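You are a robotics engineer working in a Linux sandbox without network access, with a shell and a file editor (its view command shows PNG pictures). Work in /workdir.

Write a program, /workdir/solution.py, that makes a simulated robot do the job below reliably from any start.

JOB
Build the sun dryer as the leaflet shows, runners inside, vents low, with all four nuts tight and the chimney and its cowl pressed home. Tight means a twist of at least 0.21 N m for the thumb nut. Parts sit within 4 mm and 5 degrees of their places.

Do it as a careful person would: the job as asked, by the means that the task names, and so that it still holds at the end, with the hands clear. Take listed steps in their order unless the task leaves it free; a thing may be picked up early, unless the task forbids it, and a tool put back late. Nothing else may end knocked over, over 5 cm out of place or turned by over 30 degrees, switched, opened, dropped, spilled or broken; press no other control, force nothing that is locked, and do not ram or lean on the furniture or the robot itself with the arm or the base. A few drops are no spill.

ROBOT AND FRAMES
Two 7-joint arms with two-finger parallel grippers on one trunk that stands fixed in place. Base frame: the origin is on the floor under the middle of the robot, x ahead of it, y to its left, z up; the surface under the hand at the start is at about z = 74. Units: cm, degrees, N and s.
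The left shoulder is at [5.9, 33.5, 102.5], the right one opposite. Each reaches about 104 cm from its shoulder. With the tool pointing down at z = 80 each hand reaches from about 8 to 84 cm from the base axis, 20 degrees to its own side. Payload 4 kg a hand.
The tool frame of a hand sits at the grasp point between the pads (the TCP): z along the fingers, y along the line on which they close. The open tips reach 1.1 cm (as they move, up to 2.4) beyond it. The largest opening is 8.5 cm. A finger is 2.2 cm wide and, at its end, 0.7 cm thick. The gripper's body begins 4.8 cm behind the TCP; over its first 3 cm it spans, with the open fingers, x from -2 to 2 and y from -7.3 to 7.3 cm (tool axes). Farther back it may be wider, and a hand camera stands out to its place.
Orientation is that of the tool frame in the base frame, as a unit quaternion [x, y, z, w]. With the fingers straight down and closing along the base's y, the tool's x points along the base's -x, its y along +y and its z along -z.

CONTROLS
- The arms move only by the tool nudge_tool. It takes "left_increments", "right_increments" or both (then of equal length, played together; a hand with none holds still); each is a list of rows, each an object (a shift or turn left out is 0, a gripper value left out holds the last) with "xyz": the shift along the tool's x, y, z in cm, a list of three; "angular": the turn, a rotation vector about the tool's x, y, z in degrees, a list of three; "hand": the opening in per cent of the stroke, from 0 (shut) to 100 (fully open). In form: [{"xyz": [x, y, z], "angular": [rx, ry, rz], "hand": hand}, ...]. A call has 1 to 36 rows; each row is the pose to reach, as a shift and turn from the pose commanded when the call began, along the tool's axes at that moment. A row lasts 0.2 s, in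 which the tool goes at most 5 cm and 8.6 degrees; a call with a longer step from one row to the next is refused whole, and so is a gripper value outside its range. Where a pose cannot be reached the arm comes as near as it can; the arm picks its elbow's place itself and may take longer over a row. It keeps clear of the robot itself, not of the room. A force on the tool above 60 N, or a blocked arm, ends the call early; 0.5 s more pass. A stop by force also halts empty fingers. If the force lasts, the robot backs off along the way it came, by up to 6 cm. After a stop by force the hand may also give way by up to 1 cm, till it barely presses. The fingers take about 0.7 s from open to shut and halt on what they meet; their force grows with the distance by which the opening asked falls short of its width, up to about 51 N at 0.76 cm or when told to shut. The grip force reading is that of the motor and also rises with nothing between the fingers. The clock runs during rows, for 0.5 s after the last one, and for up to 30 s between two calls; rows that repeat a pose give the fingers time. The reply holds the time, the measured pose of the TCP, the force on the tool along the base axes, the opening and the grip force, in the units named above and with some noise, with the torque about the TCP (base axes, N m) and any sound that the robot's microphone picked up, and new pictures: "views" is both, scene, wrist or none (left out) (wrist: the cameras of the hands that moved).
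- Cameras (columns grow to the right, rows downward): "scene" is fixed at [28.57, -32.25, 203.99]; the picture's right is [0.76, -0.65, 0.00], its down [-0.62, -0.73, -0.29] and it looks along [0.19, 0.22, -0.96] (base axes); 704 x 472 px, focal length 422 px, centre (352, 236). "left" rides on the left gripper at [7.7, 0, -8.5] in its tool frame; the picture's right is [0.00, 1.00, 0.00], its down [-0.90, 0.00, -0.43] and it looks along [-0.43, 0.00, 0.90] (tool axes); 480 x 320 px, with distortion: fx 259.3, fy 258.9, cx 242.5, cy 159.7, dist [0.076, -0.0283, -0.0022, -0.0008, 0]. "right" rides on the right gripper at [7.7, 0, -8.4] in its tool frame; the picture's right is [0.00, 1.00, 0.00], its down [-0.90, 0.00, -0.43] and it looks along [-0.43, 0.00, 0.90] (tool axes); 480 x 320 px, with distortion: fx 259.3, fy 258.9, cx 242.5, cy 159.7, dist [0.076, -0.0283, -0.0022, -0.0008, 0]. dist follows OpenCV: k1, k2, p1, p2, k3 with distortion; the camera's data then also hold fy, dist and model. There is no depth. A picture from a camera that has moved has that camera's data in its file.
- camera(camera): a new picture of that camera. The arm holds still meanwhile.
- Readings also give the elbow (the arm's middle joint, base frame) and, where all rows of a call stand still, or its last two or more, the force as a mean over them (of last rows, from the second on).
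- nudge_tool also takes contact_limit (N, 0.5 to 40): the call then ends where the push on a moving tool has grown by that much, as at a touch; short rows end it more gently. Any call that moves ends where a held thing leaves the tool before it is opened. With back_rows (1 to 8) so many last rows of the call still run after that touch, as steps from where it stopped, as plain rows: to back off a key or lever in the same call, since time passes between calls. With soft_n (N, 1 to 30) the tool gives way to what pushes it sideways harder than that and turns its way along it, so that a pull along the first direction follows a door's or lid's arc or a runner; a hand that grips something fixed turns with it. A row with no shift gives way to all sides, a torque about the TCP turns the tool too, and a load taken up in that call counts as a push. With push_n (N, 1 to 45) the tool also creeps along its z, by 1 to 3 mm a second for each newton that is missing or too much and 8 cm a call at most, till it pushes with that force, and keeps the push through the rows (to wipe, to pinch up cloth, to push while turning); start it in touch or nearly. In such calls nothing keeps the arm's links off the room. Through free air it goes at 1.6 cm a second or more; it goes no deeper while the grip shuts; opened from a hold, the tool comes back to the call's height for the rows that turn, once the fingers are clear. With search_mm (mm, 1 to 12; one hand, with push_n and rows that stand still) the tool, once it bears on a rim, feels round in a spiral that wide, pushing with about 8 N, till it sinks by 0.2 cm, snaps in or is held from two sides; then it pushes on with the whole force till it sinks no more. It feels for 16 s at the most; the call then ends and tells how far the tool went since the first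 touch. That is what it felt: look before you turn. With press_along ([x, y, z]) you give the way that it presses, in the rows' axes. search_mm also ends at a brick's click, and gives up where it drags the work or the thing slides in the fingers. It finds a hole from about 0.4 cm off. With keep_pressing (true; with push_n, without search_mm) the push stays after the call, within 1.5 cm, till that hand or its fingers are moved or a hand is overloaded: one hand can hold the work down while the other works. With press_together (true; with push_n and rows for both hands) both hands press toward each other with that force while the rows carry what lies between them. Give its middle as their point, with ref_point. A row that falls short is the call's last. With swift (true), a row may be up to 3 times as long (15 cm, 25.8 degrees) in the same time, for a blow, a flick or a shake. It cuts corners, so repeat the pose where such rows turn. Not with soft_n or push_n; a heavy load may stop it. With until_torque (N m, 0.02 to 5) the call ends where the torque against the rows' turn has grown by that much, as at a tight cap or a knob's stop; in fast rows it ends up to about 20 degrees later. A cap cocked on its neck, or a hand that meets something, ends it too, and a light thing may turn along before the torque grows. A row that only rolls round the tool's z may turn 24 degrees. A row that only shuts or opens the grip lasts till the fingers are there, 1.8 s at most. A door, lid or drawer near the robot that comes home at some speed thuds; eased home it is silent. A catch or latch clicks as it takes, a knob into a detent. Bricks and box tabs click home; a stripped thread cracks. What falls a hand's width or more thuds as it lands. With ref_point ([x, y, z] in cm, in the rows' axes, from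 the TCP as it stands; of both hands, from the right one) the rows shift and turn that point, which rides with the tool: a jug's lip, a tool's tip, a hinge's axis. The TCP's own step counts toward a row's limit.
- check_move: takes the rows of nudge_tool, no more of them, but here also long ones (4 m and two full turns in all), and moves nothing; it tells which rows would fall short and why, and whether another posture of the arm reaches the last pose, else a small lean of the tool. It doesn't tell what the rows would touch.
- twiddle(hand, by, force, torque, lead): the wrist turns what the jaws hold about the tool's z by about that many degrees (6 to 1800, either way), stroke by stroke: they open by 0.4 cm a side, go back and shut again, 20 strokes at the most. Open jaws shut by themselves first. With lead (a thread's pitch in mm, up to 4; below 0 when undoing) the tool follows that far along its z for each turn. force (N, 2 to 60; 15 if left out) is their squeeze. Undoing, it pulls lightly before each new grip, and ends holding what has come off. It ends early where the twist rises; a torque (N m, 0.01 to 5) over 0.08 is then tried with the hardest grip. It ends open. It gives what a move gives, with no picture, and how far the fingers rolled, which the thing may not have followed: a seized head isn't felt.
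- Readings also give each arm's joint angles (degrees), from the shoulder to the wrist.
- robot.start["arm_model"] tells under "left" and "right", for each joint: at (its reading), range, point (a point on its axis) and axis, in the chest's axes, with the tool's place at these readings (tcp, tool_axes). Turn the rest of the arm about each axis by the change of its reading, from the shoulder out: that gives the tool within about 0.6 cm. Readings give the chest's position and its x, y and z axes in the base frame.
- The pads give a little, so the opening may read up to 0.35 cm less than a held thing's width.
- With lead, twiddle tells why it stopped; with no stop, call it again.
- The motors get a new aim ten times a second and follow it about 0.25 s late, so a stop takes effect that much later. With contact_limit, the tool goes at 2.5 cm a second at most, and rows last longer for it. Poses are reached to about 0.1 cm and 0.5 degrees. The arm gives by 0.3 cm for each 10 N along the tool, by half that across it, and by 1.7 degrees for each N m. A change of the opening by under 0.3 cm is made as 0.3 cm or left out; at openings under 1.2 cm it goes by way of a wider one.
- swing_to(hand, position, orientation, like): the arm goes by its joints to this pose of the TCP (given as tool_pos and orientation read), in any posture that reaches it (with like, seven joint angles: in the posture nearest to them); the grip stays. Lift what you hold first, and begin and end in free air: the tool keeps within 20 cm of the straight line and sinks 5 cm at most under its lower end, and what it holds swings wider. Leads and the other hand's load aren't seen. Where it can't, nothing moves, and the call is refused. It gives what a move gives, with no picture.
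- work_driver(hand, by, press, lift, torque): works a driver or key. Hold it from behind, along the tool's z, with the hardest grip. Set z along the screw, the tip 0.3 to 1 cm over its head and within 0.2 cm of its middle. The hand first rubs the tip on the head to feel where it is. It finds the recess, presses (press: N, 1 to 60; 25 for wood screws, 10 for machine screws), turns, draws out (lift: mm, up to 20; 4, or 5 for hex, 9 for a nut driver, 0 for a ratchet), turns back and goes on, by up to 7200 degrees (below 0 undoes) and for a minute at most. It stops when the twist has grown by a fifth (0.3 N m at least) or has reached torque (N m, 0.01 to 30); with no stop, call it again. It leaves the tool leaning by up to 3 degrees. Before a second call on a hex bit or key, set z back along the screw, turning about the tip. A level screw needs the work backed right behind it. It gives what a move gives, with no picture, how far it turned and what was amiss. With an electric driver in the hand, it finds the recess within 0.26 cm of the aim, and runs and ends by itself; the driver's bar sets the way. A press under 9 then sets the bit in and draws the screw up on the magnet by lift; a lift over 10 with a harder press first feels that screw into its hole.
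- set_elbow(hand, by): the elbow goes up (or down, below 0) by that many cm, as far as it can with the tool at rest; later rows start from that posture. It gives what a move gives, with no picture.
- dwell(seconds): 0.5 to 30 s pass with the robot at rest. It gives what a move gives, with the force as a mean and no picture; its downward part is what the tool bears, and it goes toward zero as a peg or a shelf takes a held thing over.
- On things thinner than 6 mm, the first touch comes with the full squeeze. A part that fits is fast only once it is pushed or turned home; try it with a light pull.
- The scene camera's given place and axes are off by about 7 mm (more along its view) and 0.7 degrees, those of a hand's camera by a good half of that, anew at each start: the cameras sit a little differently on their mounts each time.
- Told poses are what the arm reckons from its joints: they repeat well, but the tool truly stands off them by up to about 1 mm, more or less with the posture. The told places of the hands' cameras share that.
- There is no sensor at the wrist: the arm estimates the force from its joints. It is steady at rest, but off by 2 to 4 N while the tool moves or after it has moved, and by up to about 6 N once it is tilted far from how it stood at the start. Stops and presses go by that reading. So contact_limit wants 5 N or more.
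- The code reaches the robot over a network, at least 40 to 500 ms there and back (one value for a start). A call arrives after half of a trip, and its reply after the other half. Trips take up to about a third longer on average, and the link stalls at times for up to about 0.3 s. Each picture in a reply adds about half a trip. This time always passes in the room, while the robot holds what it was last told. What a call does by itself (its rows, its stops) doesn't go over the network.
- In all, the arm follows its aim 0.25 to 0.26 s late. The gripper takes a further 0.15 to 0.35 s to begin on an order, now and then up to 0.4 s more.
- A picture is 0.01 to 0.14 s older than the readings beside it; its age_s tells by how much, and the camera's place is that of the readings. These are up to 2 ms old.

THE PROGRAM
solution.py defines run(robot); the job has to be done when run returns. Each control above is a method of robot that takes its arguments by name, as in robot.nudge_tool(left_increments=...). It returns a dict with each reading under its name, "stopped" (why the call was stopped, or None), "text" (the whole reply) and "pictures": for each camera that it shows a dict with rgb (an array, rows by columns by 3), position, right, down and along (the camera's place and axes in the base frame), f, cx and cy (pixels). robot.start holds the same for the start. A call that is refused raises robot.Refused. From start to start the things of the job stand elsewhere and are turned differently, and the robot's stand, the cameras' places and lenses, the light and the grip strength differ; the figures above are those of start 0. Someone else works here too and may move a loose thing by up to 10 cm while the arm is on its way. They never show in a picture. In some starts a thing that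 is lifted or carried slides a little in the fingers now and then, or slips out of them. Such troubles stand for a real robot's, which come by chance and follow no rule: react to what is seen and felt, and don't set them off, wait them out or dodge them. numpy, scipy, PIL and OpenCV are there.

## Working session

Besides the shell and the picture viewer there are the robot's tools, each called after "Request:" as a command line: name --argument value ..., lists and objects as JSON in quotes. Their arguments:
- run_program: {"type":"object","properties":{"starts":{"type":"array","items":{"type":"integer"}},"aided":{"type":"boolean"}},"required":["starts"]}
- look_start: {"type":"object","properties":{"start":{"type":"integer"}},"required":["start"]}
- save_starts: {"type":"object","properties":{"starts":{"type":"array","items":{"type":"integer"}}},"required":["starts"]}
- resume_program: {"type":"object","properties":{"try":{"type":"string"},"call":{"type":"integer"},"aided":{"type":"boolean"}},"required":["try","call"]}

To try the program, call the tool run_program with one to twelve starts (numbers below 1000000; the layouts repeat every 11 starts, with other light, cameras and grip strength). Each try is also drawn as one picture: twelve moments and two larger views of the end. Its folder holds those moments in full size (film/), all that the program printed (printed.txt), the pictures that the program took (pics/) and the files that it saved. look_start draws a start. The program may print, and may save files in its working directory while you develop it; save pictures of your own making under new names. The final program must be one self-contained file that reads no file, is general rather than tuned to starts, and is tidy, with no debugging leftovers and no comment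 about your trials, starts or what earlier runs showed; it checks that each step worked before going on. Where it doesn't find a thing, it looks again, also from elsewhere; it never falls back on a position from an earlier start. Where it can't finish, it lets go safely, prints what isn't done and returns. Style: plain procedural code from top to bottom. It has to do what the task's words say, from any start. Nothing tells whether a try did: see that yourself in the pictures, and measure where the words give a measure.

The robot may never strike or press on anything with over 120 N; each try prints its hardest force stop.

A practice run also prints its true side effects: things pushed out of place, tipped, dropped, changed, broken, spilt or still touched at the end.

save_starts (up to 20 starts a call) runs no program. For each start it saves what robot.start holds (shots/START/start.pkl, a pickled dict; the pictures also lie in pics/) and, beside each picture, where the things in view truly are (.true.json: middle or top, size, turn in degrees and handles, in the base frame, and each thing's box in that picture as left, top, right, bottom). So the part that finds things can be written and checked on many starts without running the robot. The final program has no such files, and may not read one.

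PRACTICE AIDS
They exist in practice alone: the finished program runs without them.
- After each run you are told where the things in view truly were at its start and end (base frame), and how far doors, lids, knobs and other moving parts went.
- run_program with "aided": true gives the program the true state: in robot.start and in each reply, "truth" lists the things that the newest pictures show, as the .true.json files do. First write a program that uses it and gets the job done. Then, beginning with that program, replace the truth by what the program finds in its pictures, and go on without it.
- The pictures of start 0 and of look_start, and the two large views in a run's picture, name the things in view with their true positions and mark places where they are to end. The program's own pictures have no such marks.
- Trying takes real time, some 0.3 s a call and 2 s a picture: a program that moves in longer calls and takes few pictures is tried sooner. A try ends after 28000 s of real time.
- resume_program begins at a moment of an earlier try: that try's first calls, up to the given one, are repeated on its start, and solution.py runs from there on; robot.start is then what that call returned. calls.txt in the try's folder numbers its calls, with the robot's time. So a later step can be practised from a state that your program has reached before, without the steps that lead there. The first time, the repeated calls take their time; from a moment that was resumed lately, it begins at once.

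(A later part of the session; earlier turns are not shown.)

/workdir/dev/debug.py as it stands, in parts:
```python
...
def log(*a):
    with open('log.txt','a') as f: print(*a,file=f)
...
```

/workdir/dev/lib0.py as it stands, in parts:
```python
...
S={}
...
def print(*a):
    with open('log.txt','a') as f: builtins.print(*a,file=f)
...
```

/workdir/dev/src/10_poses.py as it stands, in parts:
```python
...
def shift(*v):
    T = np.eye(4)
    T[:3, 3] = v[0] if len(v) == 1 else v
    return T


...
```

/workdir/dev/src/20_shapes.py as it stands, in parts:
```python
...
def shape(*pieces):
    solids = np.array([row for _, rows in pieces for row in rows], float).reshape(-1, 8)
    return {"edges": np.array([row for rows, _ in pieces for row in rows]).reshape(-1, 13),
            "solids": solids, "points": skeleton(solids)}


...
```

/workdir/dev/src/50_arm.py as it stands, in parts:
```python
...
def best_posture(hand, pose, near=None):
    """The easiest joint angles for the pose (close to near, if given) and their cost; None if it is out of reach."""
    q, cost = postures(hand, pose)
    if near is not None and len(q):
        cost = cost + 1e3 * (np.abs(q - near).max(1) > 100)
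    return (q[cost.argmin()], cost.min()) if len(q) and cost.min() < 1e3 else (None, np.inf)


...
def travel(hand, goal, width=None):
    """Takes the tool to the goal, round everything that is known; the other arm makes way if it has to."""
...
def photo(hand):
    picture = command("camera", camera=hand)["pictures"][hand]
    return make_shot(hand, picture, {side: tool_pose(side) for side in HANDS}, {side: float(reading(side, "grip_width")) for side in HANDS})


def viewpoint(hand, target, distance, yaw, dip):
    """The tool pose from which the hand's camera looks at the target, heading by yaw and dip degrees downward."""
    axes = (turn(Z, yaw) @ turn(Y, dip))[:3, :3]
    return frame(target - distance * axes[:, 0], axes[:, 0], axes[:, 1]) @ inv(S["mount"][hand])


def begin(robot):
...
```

```bash
cd /workdir; cat dev/src/50_arm.py; cat dev/build.sh dev/debug.py dev/m_survey.py dev/tools.py
```

```text
# ---------------------------------------------------------------- the arms

JOINT_LIMITS = np.array([175, 126, 175, 145, 175, 117, 175.0])
MIRROR = {"left": np.eye(4), "right": np.diag([1.0, -1, 1, 1])}


def learn_arms(start):
    """Takes the shoulder's place and the links' lengths from the arm model; the right arm mirrors the left."""
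    model = start["arm_model"]["left"]
    points = np.array(model["point"])
    S["shoulder"] = points[0] * [1, 1, 0] + np.array(start["chest position"]) + points[1] * Z
    S["links"] = [np.linalg.norm(a - b) for a, b in ((points[1], points[3]), (points[3], points[5]), (points[5], model["tcp"]))]


def spin(axis, degrees):
    return Rotation.from_rotvec(np.outer(degrees, axis), degrees=True).as_matrix()


def forward(hand, joints):
    """Tool poses for rows of joint angles, and the shoulder, elbow, wrist and TCP for each."""
    q = np.atleast_2d(joints)
    upper = spin(Z, -q[:, 0]) @ spin(Y, q[:, 1])
    fore = upper @ spin(Z, q[:, 2]) @ spin(Y, q[:, 3])
    tool = fore @ spin(Z, q[:, 4]) @ spin(Y, q[:, 5]) @ spin(Z, q[:, 6] + 180)
    links = [np.tile(S["shoulder"], (len(q), 1))] + [length * axes[:, :, 2] for length, axes in zip(S["links"], (upper, fore, tool))]
    line = np.cumsum(np.stack(links, 1), 1)
    poses = np.tile(np.eye(4), (len(q), 1, 1))
    poses[:, :3, :3], poses[:, :3, 3] = tool, line[:, 3]
    return MIRROR[hand] @ poses @ MIRROR[hand], line @ MIRROR[hand][:3, :3]


def postures(hand, pose):
    """Joint angles that reach the pose, for a range of elbow places, and how awkward each is."""
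    pose = MIRROR[hand] @ pose @ MIRROR[hand]
    upper, fore, tool = S["links"]
    to_wrist = pose[:3, 3] - tool * pose[:3, 2] - S["shoulder"]
    reach = np.linalg.norm(to_wrist)
    if not 25 < reach < upper + fore - 0.6:
        return np.zeros((0, 7)), np.zeros(0)
    bend = np.degrees(np.arccos((reach ** 2 - upper ** 2 - fore ** 2) / (2 * upper * fore)))
    lift = np.arccos((upper ** 2 + reach ** 2 - fore ** 2) / (2 * upper * reach))
    up, inward, ahead = frame(np.zeros(3), to_wrist, Z)[:3, :3].T
    swivel = np.arange(-10, 76, 5.0)
    elbow = np.cos(lift) * ahead + np.sin(lift) * (np.outer(np.cos(np.radians(swivel)), up) - np.outer(np.sin(np.radians(swivel)), inward))
    q1, q2 = -np.degrees(np.arctan2(elbow[:, 1], elbow[:, 0])), np.degrees(np.arccos(elbow[:, 2]))
    axes = spin(Z, -q1) @ spin(Y, q2)
    forearm = np.einsum("nji,nj->ni", axes, to_wrist - upper * elbow)
    q3, q4 = np.degrees(np.arctan2(forearm[:, 1], forearm[:, 0])), np.full(len(swivel), bend)
    wrist = (axes @ spin(Z, q3) @ spin(Y, q4)).transpose(0, 2, 1) @ pose[:3, :3] @ np.diag([-1, -1, 1])
    q = np.c_[q1, q2, q3, q4, np.degrees(np.c_[np.arctan2(wrist[:, 1, 2], wrist[:, 0, 2]), np.arccos(wrist[:, 2, 2].clip(-1, 1)),
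                                               np.arctan2(wrist[:, 2, 1], -wrist[:, 2, 0])])]
    room = np.c_[JOINT_LIMITS - np.abs(q), q[:, 5] - 5, q[:, 3] - 5]
    cost = ((swivel - 25) / 50) ** 2 + (np.maximum(0, 1 - room / [25, 20, 25, 20, 40, 20, 45, 25, 30]) ** 2).sum(1) * 3
    fine = (room > 5).all(1)
    return q[fine], cost[fine]


def best_posture(hand, pose, near=None):
    """The easiest joint angles for the pose (close to near, if given) and their cost; None if it is out of reach."""
    q, cost = postures(hand, pose)
    if near is not None and len(q):
        cost = cost + 1e3 * (np.abs(q - near).max(1) > 100)
    return (q[cost.argmin()], cost.min()) if len(q) and cost.min() < 1e3 else (None, np.inf)


def strain(hand, poses):
    """How awkward the arm is at worst along these neighbouring poses; infinite where it cannot follow them."""
    q, worst = None, 0
    for pose in poses:
        q, cost = best_posture(hand, pose, q)
        worst = max(worst, cost)
        if q is None:
            break
    return worst


def command(name, **arguments):
    reply = getattr(S["robot"], name)(**arguments)
    if "left_tool_pos" in reply:
        S["readings"] = reply
    return reply


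def reading(hand, name):
    return np.array(S["readings"][f"{hand}_{name}"], float)


def tool_pose(hand):
    pose = shift(reading(hand, "tool_pos"))
    pose[:3, :3] = Rotation.from_quat(reading(hand, "orientation")).as_matrix()
    return pose


def held(hand):
    return next((thing for thing in S["things"] if thing.get("hand") == hand), None)


def where(thing):
    return tool_pose(thing["hand"]) @ thing["pose"] if thing.get("hand") else thing["pose"]


def gap_between(pose_a, shape_a, pose_b, shape_b):
    """The distance between two shapes, if it is under a few cm."""
    gap = 99
    relative = inv(pose_a) @ pose_b
    for move, mine, theirs in ((relative, shape_a, shape_b), (inv(relative), shape_b, shape_a)):
        points = apply(move, theirs["points"])
        near = ((points > mine["points"].min(0) - 4) & (points < mine["points"].max(0) + 4)).all(1)
        if near.any():
            gap = min(gap, depth_outside(points[near], mine["solids"]))
    return gap


def clearance(hand, pose, width, load=None, ignore=()):
    """The room that the hand, and a load given as (pose in the tool, shape), have at this pose."""
    bodies = [(pose, hand_shape(width))] + ([(pose @ load[0], load[1])] if load else [])
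    gap = 99
    for body_pose, body in bodies:
        points = apply(body_pose, body["points"])
        low, high = points.min(0), points.max(0)
        gap = min(gap, low[2] - S["table"])
        for thing in S["things"]:
            if thing.get("hand") != hand and not any(thing is other for other in ignore):
                theirs = apply(where(thing), thing["shape"]["points"])
                if (theirs.min(0) < high + 4).all() and (theirs.max(0) > low - 4).all():
                    gap = min(gap, gap_between(body_pose, body, where(thing), thing["shape"]))
    return gap


def room_from_other_arm(hand, joints):
    """Roughly the least gap between this arm, at any of these postures, and the other one as it stands."""
    def beads(side, q):
        poses, line = forward(side, q)
        points = [line[:, i] + (line[:, i + 1] - line[:, i]) * share for i in range(3) for share in (0.25, 0.5, 0.75, 1)]
        points += [poses[:, :3, :] @ point for point in ((6, 0, -10, 1), (4, 0, -16, 1), (0, 3.5, -5, 1), (0, -3.5, -5, 1))]
        return np.concatenate(points)
    mine, theirs = beads(hand, joints), beads(OTHER[hand], reading(OTHER[hand], "joint angles"))
    return np.linalg.norm(mine[:, None] - theirs[None], axis=2).min() - 11


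def between(start, goal, step=4.0, degrees=7.5):
    """Poses in even steps along the straight way; the last is the goal."""
    distance, turned = apart(start, goal)
    count = int(max(1, np.ceil(distance / step), np.ceil(turned / degrees)))
    way = rotvec(inv(start) @ goal)
    return [shift((goal[:3, 3] - start[:3, 3]) * i / count) @ start @ turn(way, i / count) for i in range(1, count + 1)]


def follow(hand, poses, width=None, **options):
    """Runs the tool through the poses. Gives the reason if it was stopped on the way."""
    while len(poses):
        back = inv(tool_pose(hand))
        rows = []
        for pose in poses[:36]:
            if rows and np.linalg.norm(rotvec(back @ pose)) > 165:
                break
            rows.append({"xyz": (back @ pose)[:3, 3].tolist(), "angular": rotvec(back @ pose).tolist()})
            if width is not None:
                rows[-1]["hand"] = float(np.clip(100 * width / FULL_OPENING, 0, 100))
        stopped = command("nudge_tool", **{hand + "_increments": rows}, **options)["stopped"]
        if stopped:
            return stopped
        poses = poses[len(rows):]
    return None


def move(hand, goal, step=4.0, degrees=7.5, **options):
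    return follow(hand, between(tool_pose(hand), goal, step, degrees), **options)


def set_opening(hand, width):
    move(hand, tool_pose(hand), width=width)
    return float(reading(hand, "grip_width"))


def joint_way(hand, start, start_joints, goal, goal_joints):
    """Tool poses in row-sized steps as the joints go evenly from one posture to the other, and those postures."""
    shares = np.linspace(0, 1, 241)
    joints = start_joints + np.outer(shares, goal_joints - start_joints)
    poses, _ = forward(hand, joints)
    slip = inv(poses[0]) @ start
    travel = np.linalg.norm(np.diff(poses[:, :3, 3], axis=0), axis=1) / 4.3
    turning = Rotation.from_matrix(poses[:-1, :3, :3].transpose(0, 2, 1) @ poses[1:, :3, :3]).magnitude() / np.radians(7.6)
    progress = np.r_[0, np.cumsum(np.maximum(travel, turning))]
    count = int(progress[-1] + apart(poses[0], start)[0] / 2) + 1
    picks = np.minimum(np.searchsorted(progress, progress[-1] * np.arange(1, count) / count), 240)
    return [poses[i] @ twist(untwist(slip) * (1 - shares[i])) for i in picks] + [goal], joints[list(picks) + [240]]


def overhead(hand, pose, height, joints):
    """A pose above this one at that height, drawn in toward the shoulder as far as need be, and its posture."""
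    if pose[2, 3] >= height:
        return pose, joints
    inward = (apply(MIRROR[hand], S["shoulder"]) - pose[:3, 3]) * [1, 1, 0]
    for pull in (0, 2, 4, 7, 10, 14):
        above = shift(unit(inward) * pull) @ raised(pose, height - pose[2, 3])
        q, _ = best_posture(hand, above, joints)
        if q is not None:
            return above, q
    return None, None


def plan_way(hand, goal, width):
    """A free way to the goal: the poses up, across and down, and the posture across; None if there is none."""
    start, start_joints = tool_pose(hand), reading(hand, "joint angles")
    goal_joints, _ = best_posture(hand, goal)
    if goal_joints is None:
        return None
    thing = held(hand)
    load = (thing["pose"], thing["shape"]) if thing else None
    needed = min(2.0, clearance(hand, start, width, load) - 0.1, clearance(hand, goal, width, load) - 0.1)
    lowest, highest = sorted((start[2, 3], goal[2, 3]))
    for height in [lowest, highest] + [z for z in S["table"] + np.arange(16, 46, 5.0) if z > highest + 1]:
        (first, q1), (second, q2) = overhead(hand, start, height, start_joints), overhead(hand, goal, height, goal_joints)
        if first is None or second is None:
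            continue
        across, joints = joint_way(hand, first, q1, second, q2)
        way = ([] if first is start else between(start, first), across, [] if second is goal else between(second, goal))
        poses = [start] + way[0] + way[1] + way[2]
        halves = [pose for a, b in zip(poses, poses[1:]) for pose in between(a, b, 2.5, 5)]
        if all(clearance(hand, pose, width, load) >= needed for pose in halves):
            return way, q2, room_from_other_arm(hand, np.vstack([joints, goal_joints]))
    return None


def travel(hand, goal, width=None):
    """Takes the tool to the goal, round everything that is known; the other arm makes way if it has to."""
    widest = max(float(reading(hand, "grip_width")), width or 0)
    plan = plan_way(hand, goal, widest)
    if (plan is None or plan[2] < 4) and not parked(OTHER[hand]) and not held(OTHER[hand]):
        park(OTHER[hand])
        plan = plan_way(hand, goal, widest)
    if plan is None:
        raise Trouble(f"no free way for the {hand} hand")
    (up, across, down), posture, _ = plan
    stopped = follow(hand, up + across + down, width)
    if not stopped and not arrived(hand, goal):
        stopped = swing(hand, across[-1], posture) or follow(hand, down)
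    if stopped or not arrived(hand, goal):
        raise Trouble(f"the {hand} hand did not get there ({stopped})")


def arrived(hand, goal):
    distance, turned = apart(tool_pose(hand), goal)
    return distance < 0.6 and turned < 2


def swing(hand, goal, posture):
    try:
        return command("swing_to", hand=hand, position=goal[:3, 3].tolist(), like=posture.tolist(),
                       orientation=Rotation.from_matrix(goal[:3, :3]).as_quat().tolist())["stopped"]
    except S["robot"].Refused as refusal:
        return str(refusal)


def parking_place(hand):
    return apply(MIRROR[hand], (42, 42, S["table"] + 32))


def parked(hand):
    return np.linalg.norm(tool_pose(hand)[:3, 3] - parking_place(hand)) < 3


def park(hand):
    """Puts the hand high up on its own side, turned no more than it need be."""
    roll = reading(hand, "joint angles")[6]
    choices = [shift(parking_place(hand)) @ turn(Z, yaw) @ DOWN for yaw in range(0, 360, 20)]
    choices = [(pose, *best_posture(hand, pose)) for pose in choices]
    goal = min(choices, key=lambda c: np.inf if c[1] is None else c[2] + abs(c[1][6] - roll) / 90)[0]
    plan = plan_way(hand, goal, float(reading(hand, "grip_width")))
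    if plan is None:
        move(hand, raised(tool_pose(hand), 8), contact_limit=12)
        plan = plan_way(hand, goal, float(reading(hand, "grip_width")))
    if plan is None or follow(hand, sum(plan[0], [])) or (not arrived(hand, goal) and swing(hand, goal, plan[1])):
        raise Trouble(f"the {hand} hand cannot get out of the way")


def photo(hand):
    picture = command("camera", camera=hand)["pictures"][hand]
    return make_shot(hand, picture, {side: tool_pose(side) for side in HANDS}, {side: float(reading(side, "grip_width")) for side in HANDS})


def viewpoint(hand, target, distance, yaw, dip):
    """The tool pose from which the hand's camera looks at the target, heading by yaw and dip degrees downward."""
    axes = (turn(Z, yaw) @ turn(Y, dip))[:3, :3]
    return frame(target - distance * axes[:, 0], axes[:, 0], axes[:, 1]) @ inv(S["mount"][hand])


def begin(robot):
    start = robot.start
    S.update(robot=robot, readings=start, things=[], table=74.0)
    learn_arms(start)
    S["mount"] = {hand: inv(tool_pose(hand)) @ told_pose(start["pictures"][hand]) for hand in HANDS}
    S["mount error"] = {hand: np.eye(4) for hand in HANDS}


#!/bin/bash
# build.sh [main.py] : sources (+ debug + a dev main)
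cd /workdir; cat dev/src/*.py > solution.py
if [ -n "$1" ]; then cat dev/debug.py "$@" >> solution.py; fi
python3 -c "compile(open('/workdir/solution.py').read(),'s','exec')"
# ---- dev-only instrumentation
import pickle as _pk, time as _time, traceback as _tb, os as _os
np.set_printoptions(precision=2,suppress=True,linewidth=200)
_T0=_time.time(); _N=[0,0]
def log(*a):
    with open('log.txt','a') as f: print(*a,file=f)
_command=command
def command(name,**k):
    c0=_time.process_time()
    try: r=_command(name,**k)
    except S['robot'].Refused as e:
        log('REFUSED',name,e); raise
    _N[0]+=1
    h='left' if 'left_increments' in k else 'right' if 'right_increments' in k else k.get('hand')
    st=[f.name for f in _tb.extract_stack()[:-1] if f.name not in('command','follow','move','<module>','run','<lambda>','<genexpr>','<listcomp>')][-3:]
    if name=='camera': _N.append(r); del _N[2:-1]
    elif h in HANDS and 'left_tool_pos' in r:
        o={a:b for a,b in k.items() if not a.endswith('increments') and a not in('hand','position','orientation','like')}
        log(f"#{_N[0]} t={r['t']} rt={_time.time()-_T0:.0f} {'/'.join(st)} {h[0]} {name[:5]} n={len(k.get(h+'_increments',[]))} {o or ''} p={r[h+'_tool_pos']} F={r[h+'_wrist_force']} T={r[h+'_wrist_torque']} w={r[h+'_grip_width']} q={np.round(r[h+'_joint angles']).astype(int).tolist()} {r['stopped'] or ''}",
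            *[l for l in r['text'].split('\n') if not l.startswith(('left_','right_','t:','chest','stopped'))])
    return r
_photo=photo
def photo(hand):
    s=_photo(hand); _N[1]+=1; r=_N[-1]; s['name']='s%03d'%_N[1]
    _pk.dump(dict(pic=r['pictures'][hand],hand=hand,r={k:v for k,v in S['readings'].items() if k not in('pictures','text','truth','arm_model')},truth=r.get('truth'),
        mount=S['mount'],err=S['mount error'],table=S['table'],things=[{k:v for k,v in t.items() if k in('kind','pose','hand','placed')} for t in S['things']]),open(s['name']+'.pkl','wb'))
    log(f"#{_N[0]} photo {hand} {s['name']}")
    return s
def run(robot):
    begin(robot)
    S['things'].append({'kind':'all','shape':shape(box(20,110,-90,70,0,17)),'pose':shift(0,0,74)})
    for hand,side in (('left',1),('right',-1)):
        for (x,y),d,yaw,dip in (((52,-10),44,20,75),((52,-10),36,110,55),((52,-10),30,200,85),((68,-10+10*side),46,90,70),((34,-10+10*side),46,90,75),((44,-10+45*side),48,90,75),((64,-10+45*side),46,40,70)):
            travel(hand,viewpoint(hand,np.array([x,y,74.]),d,side*yaw,dip),8.5)
            photo(hand)
import glob,pickle,os,sys
import numpy as np
np.set_printoptions(precision=3,suppress=True,linewidth=200)
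SRC=''.join(open(f).read() for f in sorted(glob.glob('/workdir/dev/src/*.py')))
exec(compile(SRC,'SRC','exec'),globals())
S['mount error']={h:np.eye(4) for h in HANDS}
S['mount']={h:frame(np.array([7.686,0,-8.455]),np.array([-0.43,0,0.903]),Y) for h in HANDS}
K6=np.array([1,1,1,57.3,57.3,57.3])
def load(path):
    d=pickle.load(open(path+'.pkl','rb')); r=d['r']; h=d['hand']
    tools={}
    if 'mount' in d: S['mount']=d['mount']
    for k in HANDS:
        T=shift(r[k+'_tool_pos']); T[:3,:3]=Rotation.from_quat(r[k+'_orientation']).as_matrix(); tools[k]=T
    s=make_shot(h,d['pic'],tools,{k:r[k+'_grip_width'] for k in HANDS}); s['name']=os.path.basename(path); s['truth']=d['truth']; s['d']=d
    return s
def draw(shot,things,others=(),sc=3,crop=None,flip=True,gamma=0.8):
    im=cv2.resize(shot['rgb'][:,:,::-1].astype(np.uint8),None,fx=sc,fy=sc,interpolation=cv2.INTER_CUBIC)
    im=(255*(im/255.)**gamma).astype(np.uint8)
    allp=[]
    for t in things:
        P,T,o=visible_edges(shot,t,list(others)+list(things))
        if not len(P): continue
        px=(project(shot,apply(pose_in(shot,t),P))+0.5)*sc-0.5
        allp.append(px)
        for p,k in zip(px,o): cv2.circle(im,tuple(np.round(p*16).astype(int)),16,(255,0,255) if k else (255,255,0),-1,cv2.LINE_AA,4)
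    if crop is not None and allp:
        c=(np.vstack(allp).min(0)+np.vstack(allp).max(0))/2
        im=cv2.getRectSubPix(im,crop,tuple(map(float,c)))
    if flip: im=np.ascontiguousarray(im[::-1,::-1])
    cv2.putText(im,shot.get('name',''),(5,18),0,0.6,(0,255,255),2)
    return im
def sheet(ims,cols,out='/workdir/view/a.png'):
    ims=list(ims)
    while len(ims)%cols: ims.append(ims[0]*0)
    cv2.imwrite(out,np.vstack([np.hstack(ims[i:i+cols]) for i in range(0,len(ims),cols)]))
def rectify(shot,T,x0,x1,y0,y1,res,grid=1,gamma=0.8):
    xs=np.arange(x0,x1,1/res); ys=np.arange(y1,y0,-1/res)
    P=np.stack(list(np.meshgrid(xs,ys))+[np.zeros((len(ys),len(xs)))],-1)
    px=project(shot,apply(T,P)).astype(np.float32)
    im=cv2.remap(shot['rgb'][:,:,::-1].astype(np.uint8),px,None,cv2.INTER_CUBIC)
    im=(255*(im/255.)**gamma).astype(np.uint8)
    for x in np.arange(np.ceil(x0/grid)*grid,x1,grid):
        cv2.putText(im,'%g'%x,(int((x-x0)*res)-4,12),0,0.4,(0,255,255),1)
        for y in np.arange(np.ceil(y0/grid)*grid,y1,grid): cv2.circle(im,(int(round((x-x0)*res)),int(round((y1-y)*res))),1,(255,255,0),-1)
    for y in np.arange(np.ceil(y0/grid)*grid,y1,grid): cv2.putText(im,'%g'%y,(1,int((y1-y)*res)+4),0,0.4,(0,255,255),1)
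    return im
def shapefit(shots,build,p0,free,reaches=(4,3,2,2,2),others=(),wob=None):
    """build(p)->list of things; fits the named parameters by finite differences"""
    p=dict(p0)
    for reach in reaches:
        J=[];r=[];w=[]
        for si,s in enumerate(shots):
            th=build(p); alt=[build({**p,k:p[k]+1e-4}) for k in free]
            for i,t in enumerate(th):
                if t.get('only in',s) is not s: continue
                P,T,o=visible_edges(s,t,list(others)+th)
                if not len(P): continue
                W=apply(pose_in(s,t),P); px=project(s,W); al=unit(project(s,apply(pose_in(s,t),P+0.01*T))-px); n=np.c_[al[:,1],-al[:,0]]
                off,c=match_edges(s,px,n,reach); j=np.zeros((len(P),len(free)))
                for k,a in enumerate(alt):
                    P2,_,_=visible_edges(s,a[i],list(others)+a)
                    if len(P2)==len(P): j[:,k]=((project(s,apply(pose_in(s,a[i]),P2))-px)*n).sum(1)/1e-4
                    else: c=c*0
                J.append(j); r.append(off); w.append(np.clip((c-1.5)/8,0,1)*np.where(o,1,0.5))
        J=np.vstack(J); r=np.concatenate(r); w=np.concatenate(w); x=np.zeros(len(free))
        for sc in np.geomspace(0.6*reach,0.2*reach,6):
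            ww=w/(1+((r-J@x)/sc)**2)**2
            H=(J.T*ww)@J+np.eye(len(free))*1; x=np.linalg.solve(H,(J.T*ww)@r)
        for k,d in zip(free,x): p[k]+=d
    sd=0.4*np.sqrt(np.diag(np.linalg.inv(H)))
    print('  '.join('%s=%.3f(%.3f)'%(k,p[k],s) for k,s in zip(free,sd)),'| med',np.median(abs(r[w>0.3])).round(3))
    return p

def start_of(n):
    d=pickle.load(open(f'/workdir/shots/{n}/start.pkl','rb')); learn_arms(d); S.update(readings=d,things=[],table=74.0); return d
def restore(s):
    d=s['d']; S['mount']=d['mount']; S['mount error']=dict(d['err']); S['table']=d['table']; S['readings']=d['r']
    S['things']=[{**t,'shape':SHAPES[t['kind']]} for t in d['things'] if t['kind'] in SHAPES]; return S['things']
start_of(0)
```

```bash
cd /workdir; cat > dev/m_survey.py <<'EOF'
def run(robot):
    begin(robot)
    S['things'].append({'kind':'all','shape':shape(box(20,110,-90,70,0,17)),'pose':shift(0,0,74)})
    for hand,side in (('left',1),('right',-1)):
        for (x,y),d,yaw,dip in (((52,-10),44,20,75),((52,-10),36,110,65),((52,-10),32,200,85),((66,-10+12*side),44,50,65),((34,-10+10*side),46,50,80),((44,-10+45*side),48,60,80),((64,-10+45*side),46,30,70)):
            goal=viewpoint(hand,np.array([x,y,74.]),d,side*yaw,dip)
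            try:
                travel(hand,goal,8.5)
                photo(hand)
            except Trouble as e: log('skip',hand,x,y,e)
EOF
cat > dev/t.py <<'EOF'
from tools import *
for hand,side in (('left',1),('right',-1)):
    for (x,y),d,yaw,dip in (((52,-10),44,20,75),((52,-10),36,110,65),((52,-10),32,200,85),((66,-10+12*side),44,50,65),((34,-10+10*side),46,50,80),((44,-10+45*side),48,60,80),((64,-10+45*side),46,30,70)):
        g=viewpoint(hand,np.array([x,y,74.]),d,side*yaw,dip)
        print(hand,x,y,g[:3,3],best_posture(hand,g))
EOF
cd dev; python3 t.py; cat mont.py
```

```text
left 52 -10 [ 46.958 -11.835 106.791] (array([ 38.519,  51.806, -22.407,  23.488,   7.886, 109.836, 109.199]), np.float64(1.6875719414650272))
left 52 -10 [ 54.598 -17.139  98.11 ] (None, inf)
left 52 -10 [ 50.632 -10.498  95.27 ] (array([ 38.255,  45.73 , -33.575,  64.712,  45.136,  76.683, -94.287]), np.float64(0.0))
left 66 2 [ 58.944  -6.41  105.361] (None, inf)
left 34 0 [ 32.178  -2.171 109.103] (array([  5.201,  22.724, -56.313,  81.468,   4.163,  80.399,  70.974]), np.float64(0.0))
left 44 35 [ 42.409  32.245 111.073] (array([-50.294,  20.722, -60.676,  81.294,   3.505,  93.766, 110.467]), np.float64(0.0))
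left 64 35 [ 56.304  30.557 108.077] (array([-20.177,  35.471, -45.205,  59.065,  20.322,  97.581, 132.175]), np.float64(0.019537753556293527))
right 52 -10 [ 46.958  -8.165 106.791] (array([  5.347,  32.736, -40.412,  65.184,  11.331,  93.818, 118.388]), np.float64(0.0))
right 52 -10 [54.598 -2.861 98.11 ] (array([ 15.232,  41.857, -35.029,  63.169,  22.61 ,  80.866,  23.588]), np.float64(0.0))
right 52 -10 [50.632 -9.502 95.27 ] (array([  6.597,  30.768, -47.734,  97.761,  48.3  ,  61.917, -92.956]), np.float64(0.0))
right 66 -22 [ 58.944 -13.59  105.361] (array([  5.072,  39.373, -34.856,  53.5  ,  20.816,  92.432,  97.534]), np.float64(0.0))
right 34 -20 [ 32.178 -17.829 109.103] (array([-56.543,  16.397, -91.329,  97.847,   0.994,  83.918,  94.842]), np.float64(0.0))
right 44 -55 [ 42.409 -52.245 111.073] (array([-57.744,  28.197, -44.456,  66.478,   8.706, 103.776, 136.236]), np.float64(0.4019944424483749))
right 64 -55 [ 56.304 -50.557 108.077] (array([-37.93 ,  41.122, -47.045,  49.417,  26.647, 103.5  , 153.246]), np.float64(1.157408522317286))
import cv2,numpy as np,pickle,sys
# mont.py out dir cols scale names...
out,dr,cols,sc=sys.argv[1],sys.argv[2],int(sys.argv[3]),float(sys.argv[4])
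def L(k):
    if k.endswith('.png'): im=cv2.imread(f'{dr}/{k}')
    else: im=pickle.load(open(f'{dr}/{k}.pkl','rb'))['pic']['rgb'][:,:,::-1]
    if im.shape[0]==320: im=im[::-1,::-1]
    im=cv2.resize(im,(int(480*sc),int(320*sc)),interpolation=cv2.INTER_CUBIC)
    im=(255*(im/255.)**0.8).astype(np.uint8)
    cv2.putText(im,k,(5,18),0,0.6,(0,255,255),2); return im
ims=[L(k) for k in sys.argv[5:]]
while len(ims)%cols: ims.append(ims[0]*0)
cv2.imwrite(out,np.vstack([np.hstack(ims[i:i+cols]) for i in range(0,len(ims),cols)]))
```

View /workdir/start0/pics/000_scene.png

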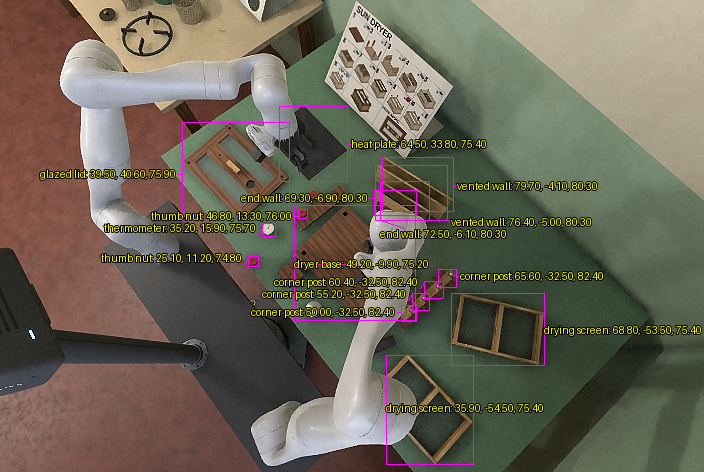

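```bash
cd /workdir; cat > dev/m_survey.py <<'EOF'
VIEWS={'left':(((50,-8),44,0,75),((50,-6),32,100,90),((50,-8),32,200,85),((33,4),46,90,85),((42,34),48,60,80),((66,34),46,10,70),((70,8),44,-10,65)),
 'right':(((52,-12),44,0,75),((52,-10),36,-110,65),((52,-10),32,-200,85),((33,-22),46,-90,85),((42,-56),48,-60,80),((64,-54),46,-10,70),((72,-18),44,10,65))}
def run(robot):
    begin(robot)
    S['things'].append({'kind':'all','shape':shape(box(20,110,-90,70,0,17)),'pose':shift(0,0,74)})
    for hand in HANDS:
        for (x,y),d,yaw,dip in VIEWS[hand]:
            goal=viewpoint(hand,np.array([x,y,74.]),d,yaw,dip)
            try:
                travel(hand,goal,8.5)
                photo(hand)
            except Trouble as e: log('skip',hand,x,y,e)
EOF
cat > dev/t.py <<'EOF'
from tools import *
exec(open('m_survey.py').read())
for hand in HANDS:
    for (x,y),d,yaw,dip in VIEWS[hand]:
        g=viewpoint(hand,np.array([x,y,74.]),d,yaw,dip)
        print(hand,x,y,g[:3,3],best_posture(hand,g))
EOF
cd dev; python3 t.py; ./build.sh dev/m_survey.py
```

```text
left 50 -8 [ 44.635  -8.    106.791] (array([ 35.109,  45.121, -24.725,  37.941,   9.134, 105.829, 127.971]), np.float64(0.5945868035297525))
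left 50 -6 [49.426 -2.746 95.062] (array([  1.506,  34.35 , -43.335,  92.928,   7.918,  41.77 ,  39.39 ]), np.float64(0.0))
left 50 -8 [48.632 -8.498 95.27 ] (array([ 36.025,  42.42 , -35.689,  72.135,  45.587,  74.495, -97.599]), np.float64(0.0))
left 33 4 [ 33.      4.236 109.216] (array([-39.424,  16.507, -91.998,  99.389,   3.966,  65.085,  38.524]), np.float64(0.0))
left 42 34 [ 40.409  31.245 111.073] (array([-55.913,  19.03 , -67.26 ,  85.   ,   2.904,  92.597, 109.027]), np.float64(0.0))
left 66 34 [ 57.248  32.457 108.077] (array([-23.31 ,  40.129, -55.859,  55.525,  29.758, 102.447, 149.3  ]), np.float64(0.8643604738706024))
left 70 8 [ 59.189   9.906 105.361] (array([  5.234,  45.522, -51.165,  47.866,  33.897,  98.343, 149.052]), np.float64(0.6412710230794898))
right 52 -12 [ 46.635 -12.    106.791] (array([ -3.463,  35.274, -55.066,  67.138,  20.73 ,  98.008, 133.822]), np.float64(0.06926619744614566))
right 52 -10 [54.598 -2.861 98.11 ] (array([ 15.232,  41.857, -35.029,  63.169,  22.61 ,  80.866,  23.588]), np.float64(0.0))
right 52 -10 [50.632 -9.502 95.27 ] (array([  6.597,  30.768, -47.734,  97.761,  48.3  ,  61.917, -92.956]), np.float64(0.0))
right 33 -22 [ 33.    -22.236 109.216] (array([ -98.292,   16.701, -117.555,  106.547,   -4.668,   74.42 ,   71.603]), np.float64(0.0))
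right 42 -56 [ 40.409 -53.245 111.073] (array([-62.102,  26.942, -46.374,  68.92 ,   8.923, 103.346, 138.247]), np.float64(0.40279338055132474))
right 64 -54 [ 55.248 -52.457 108.077] (array([ -14.782,   36.012,   14.324,   50.478,   -6.88 ,   99.575, -164.001]), np.float64(2.252444139133971))
right 72 -18 [ 61.189 -19.906 105.361] (array([ -9.665,  47.143, -63.966,  51.969,  41.697,  99.949, 153.767]), np.float64(1.1520659673479103))
```

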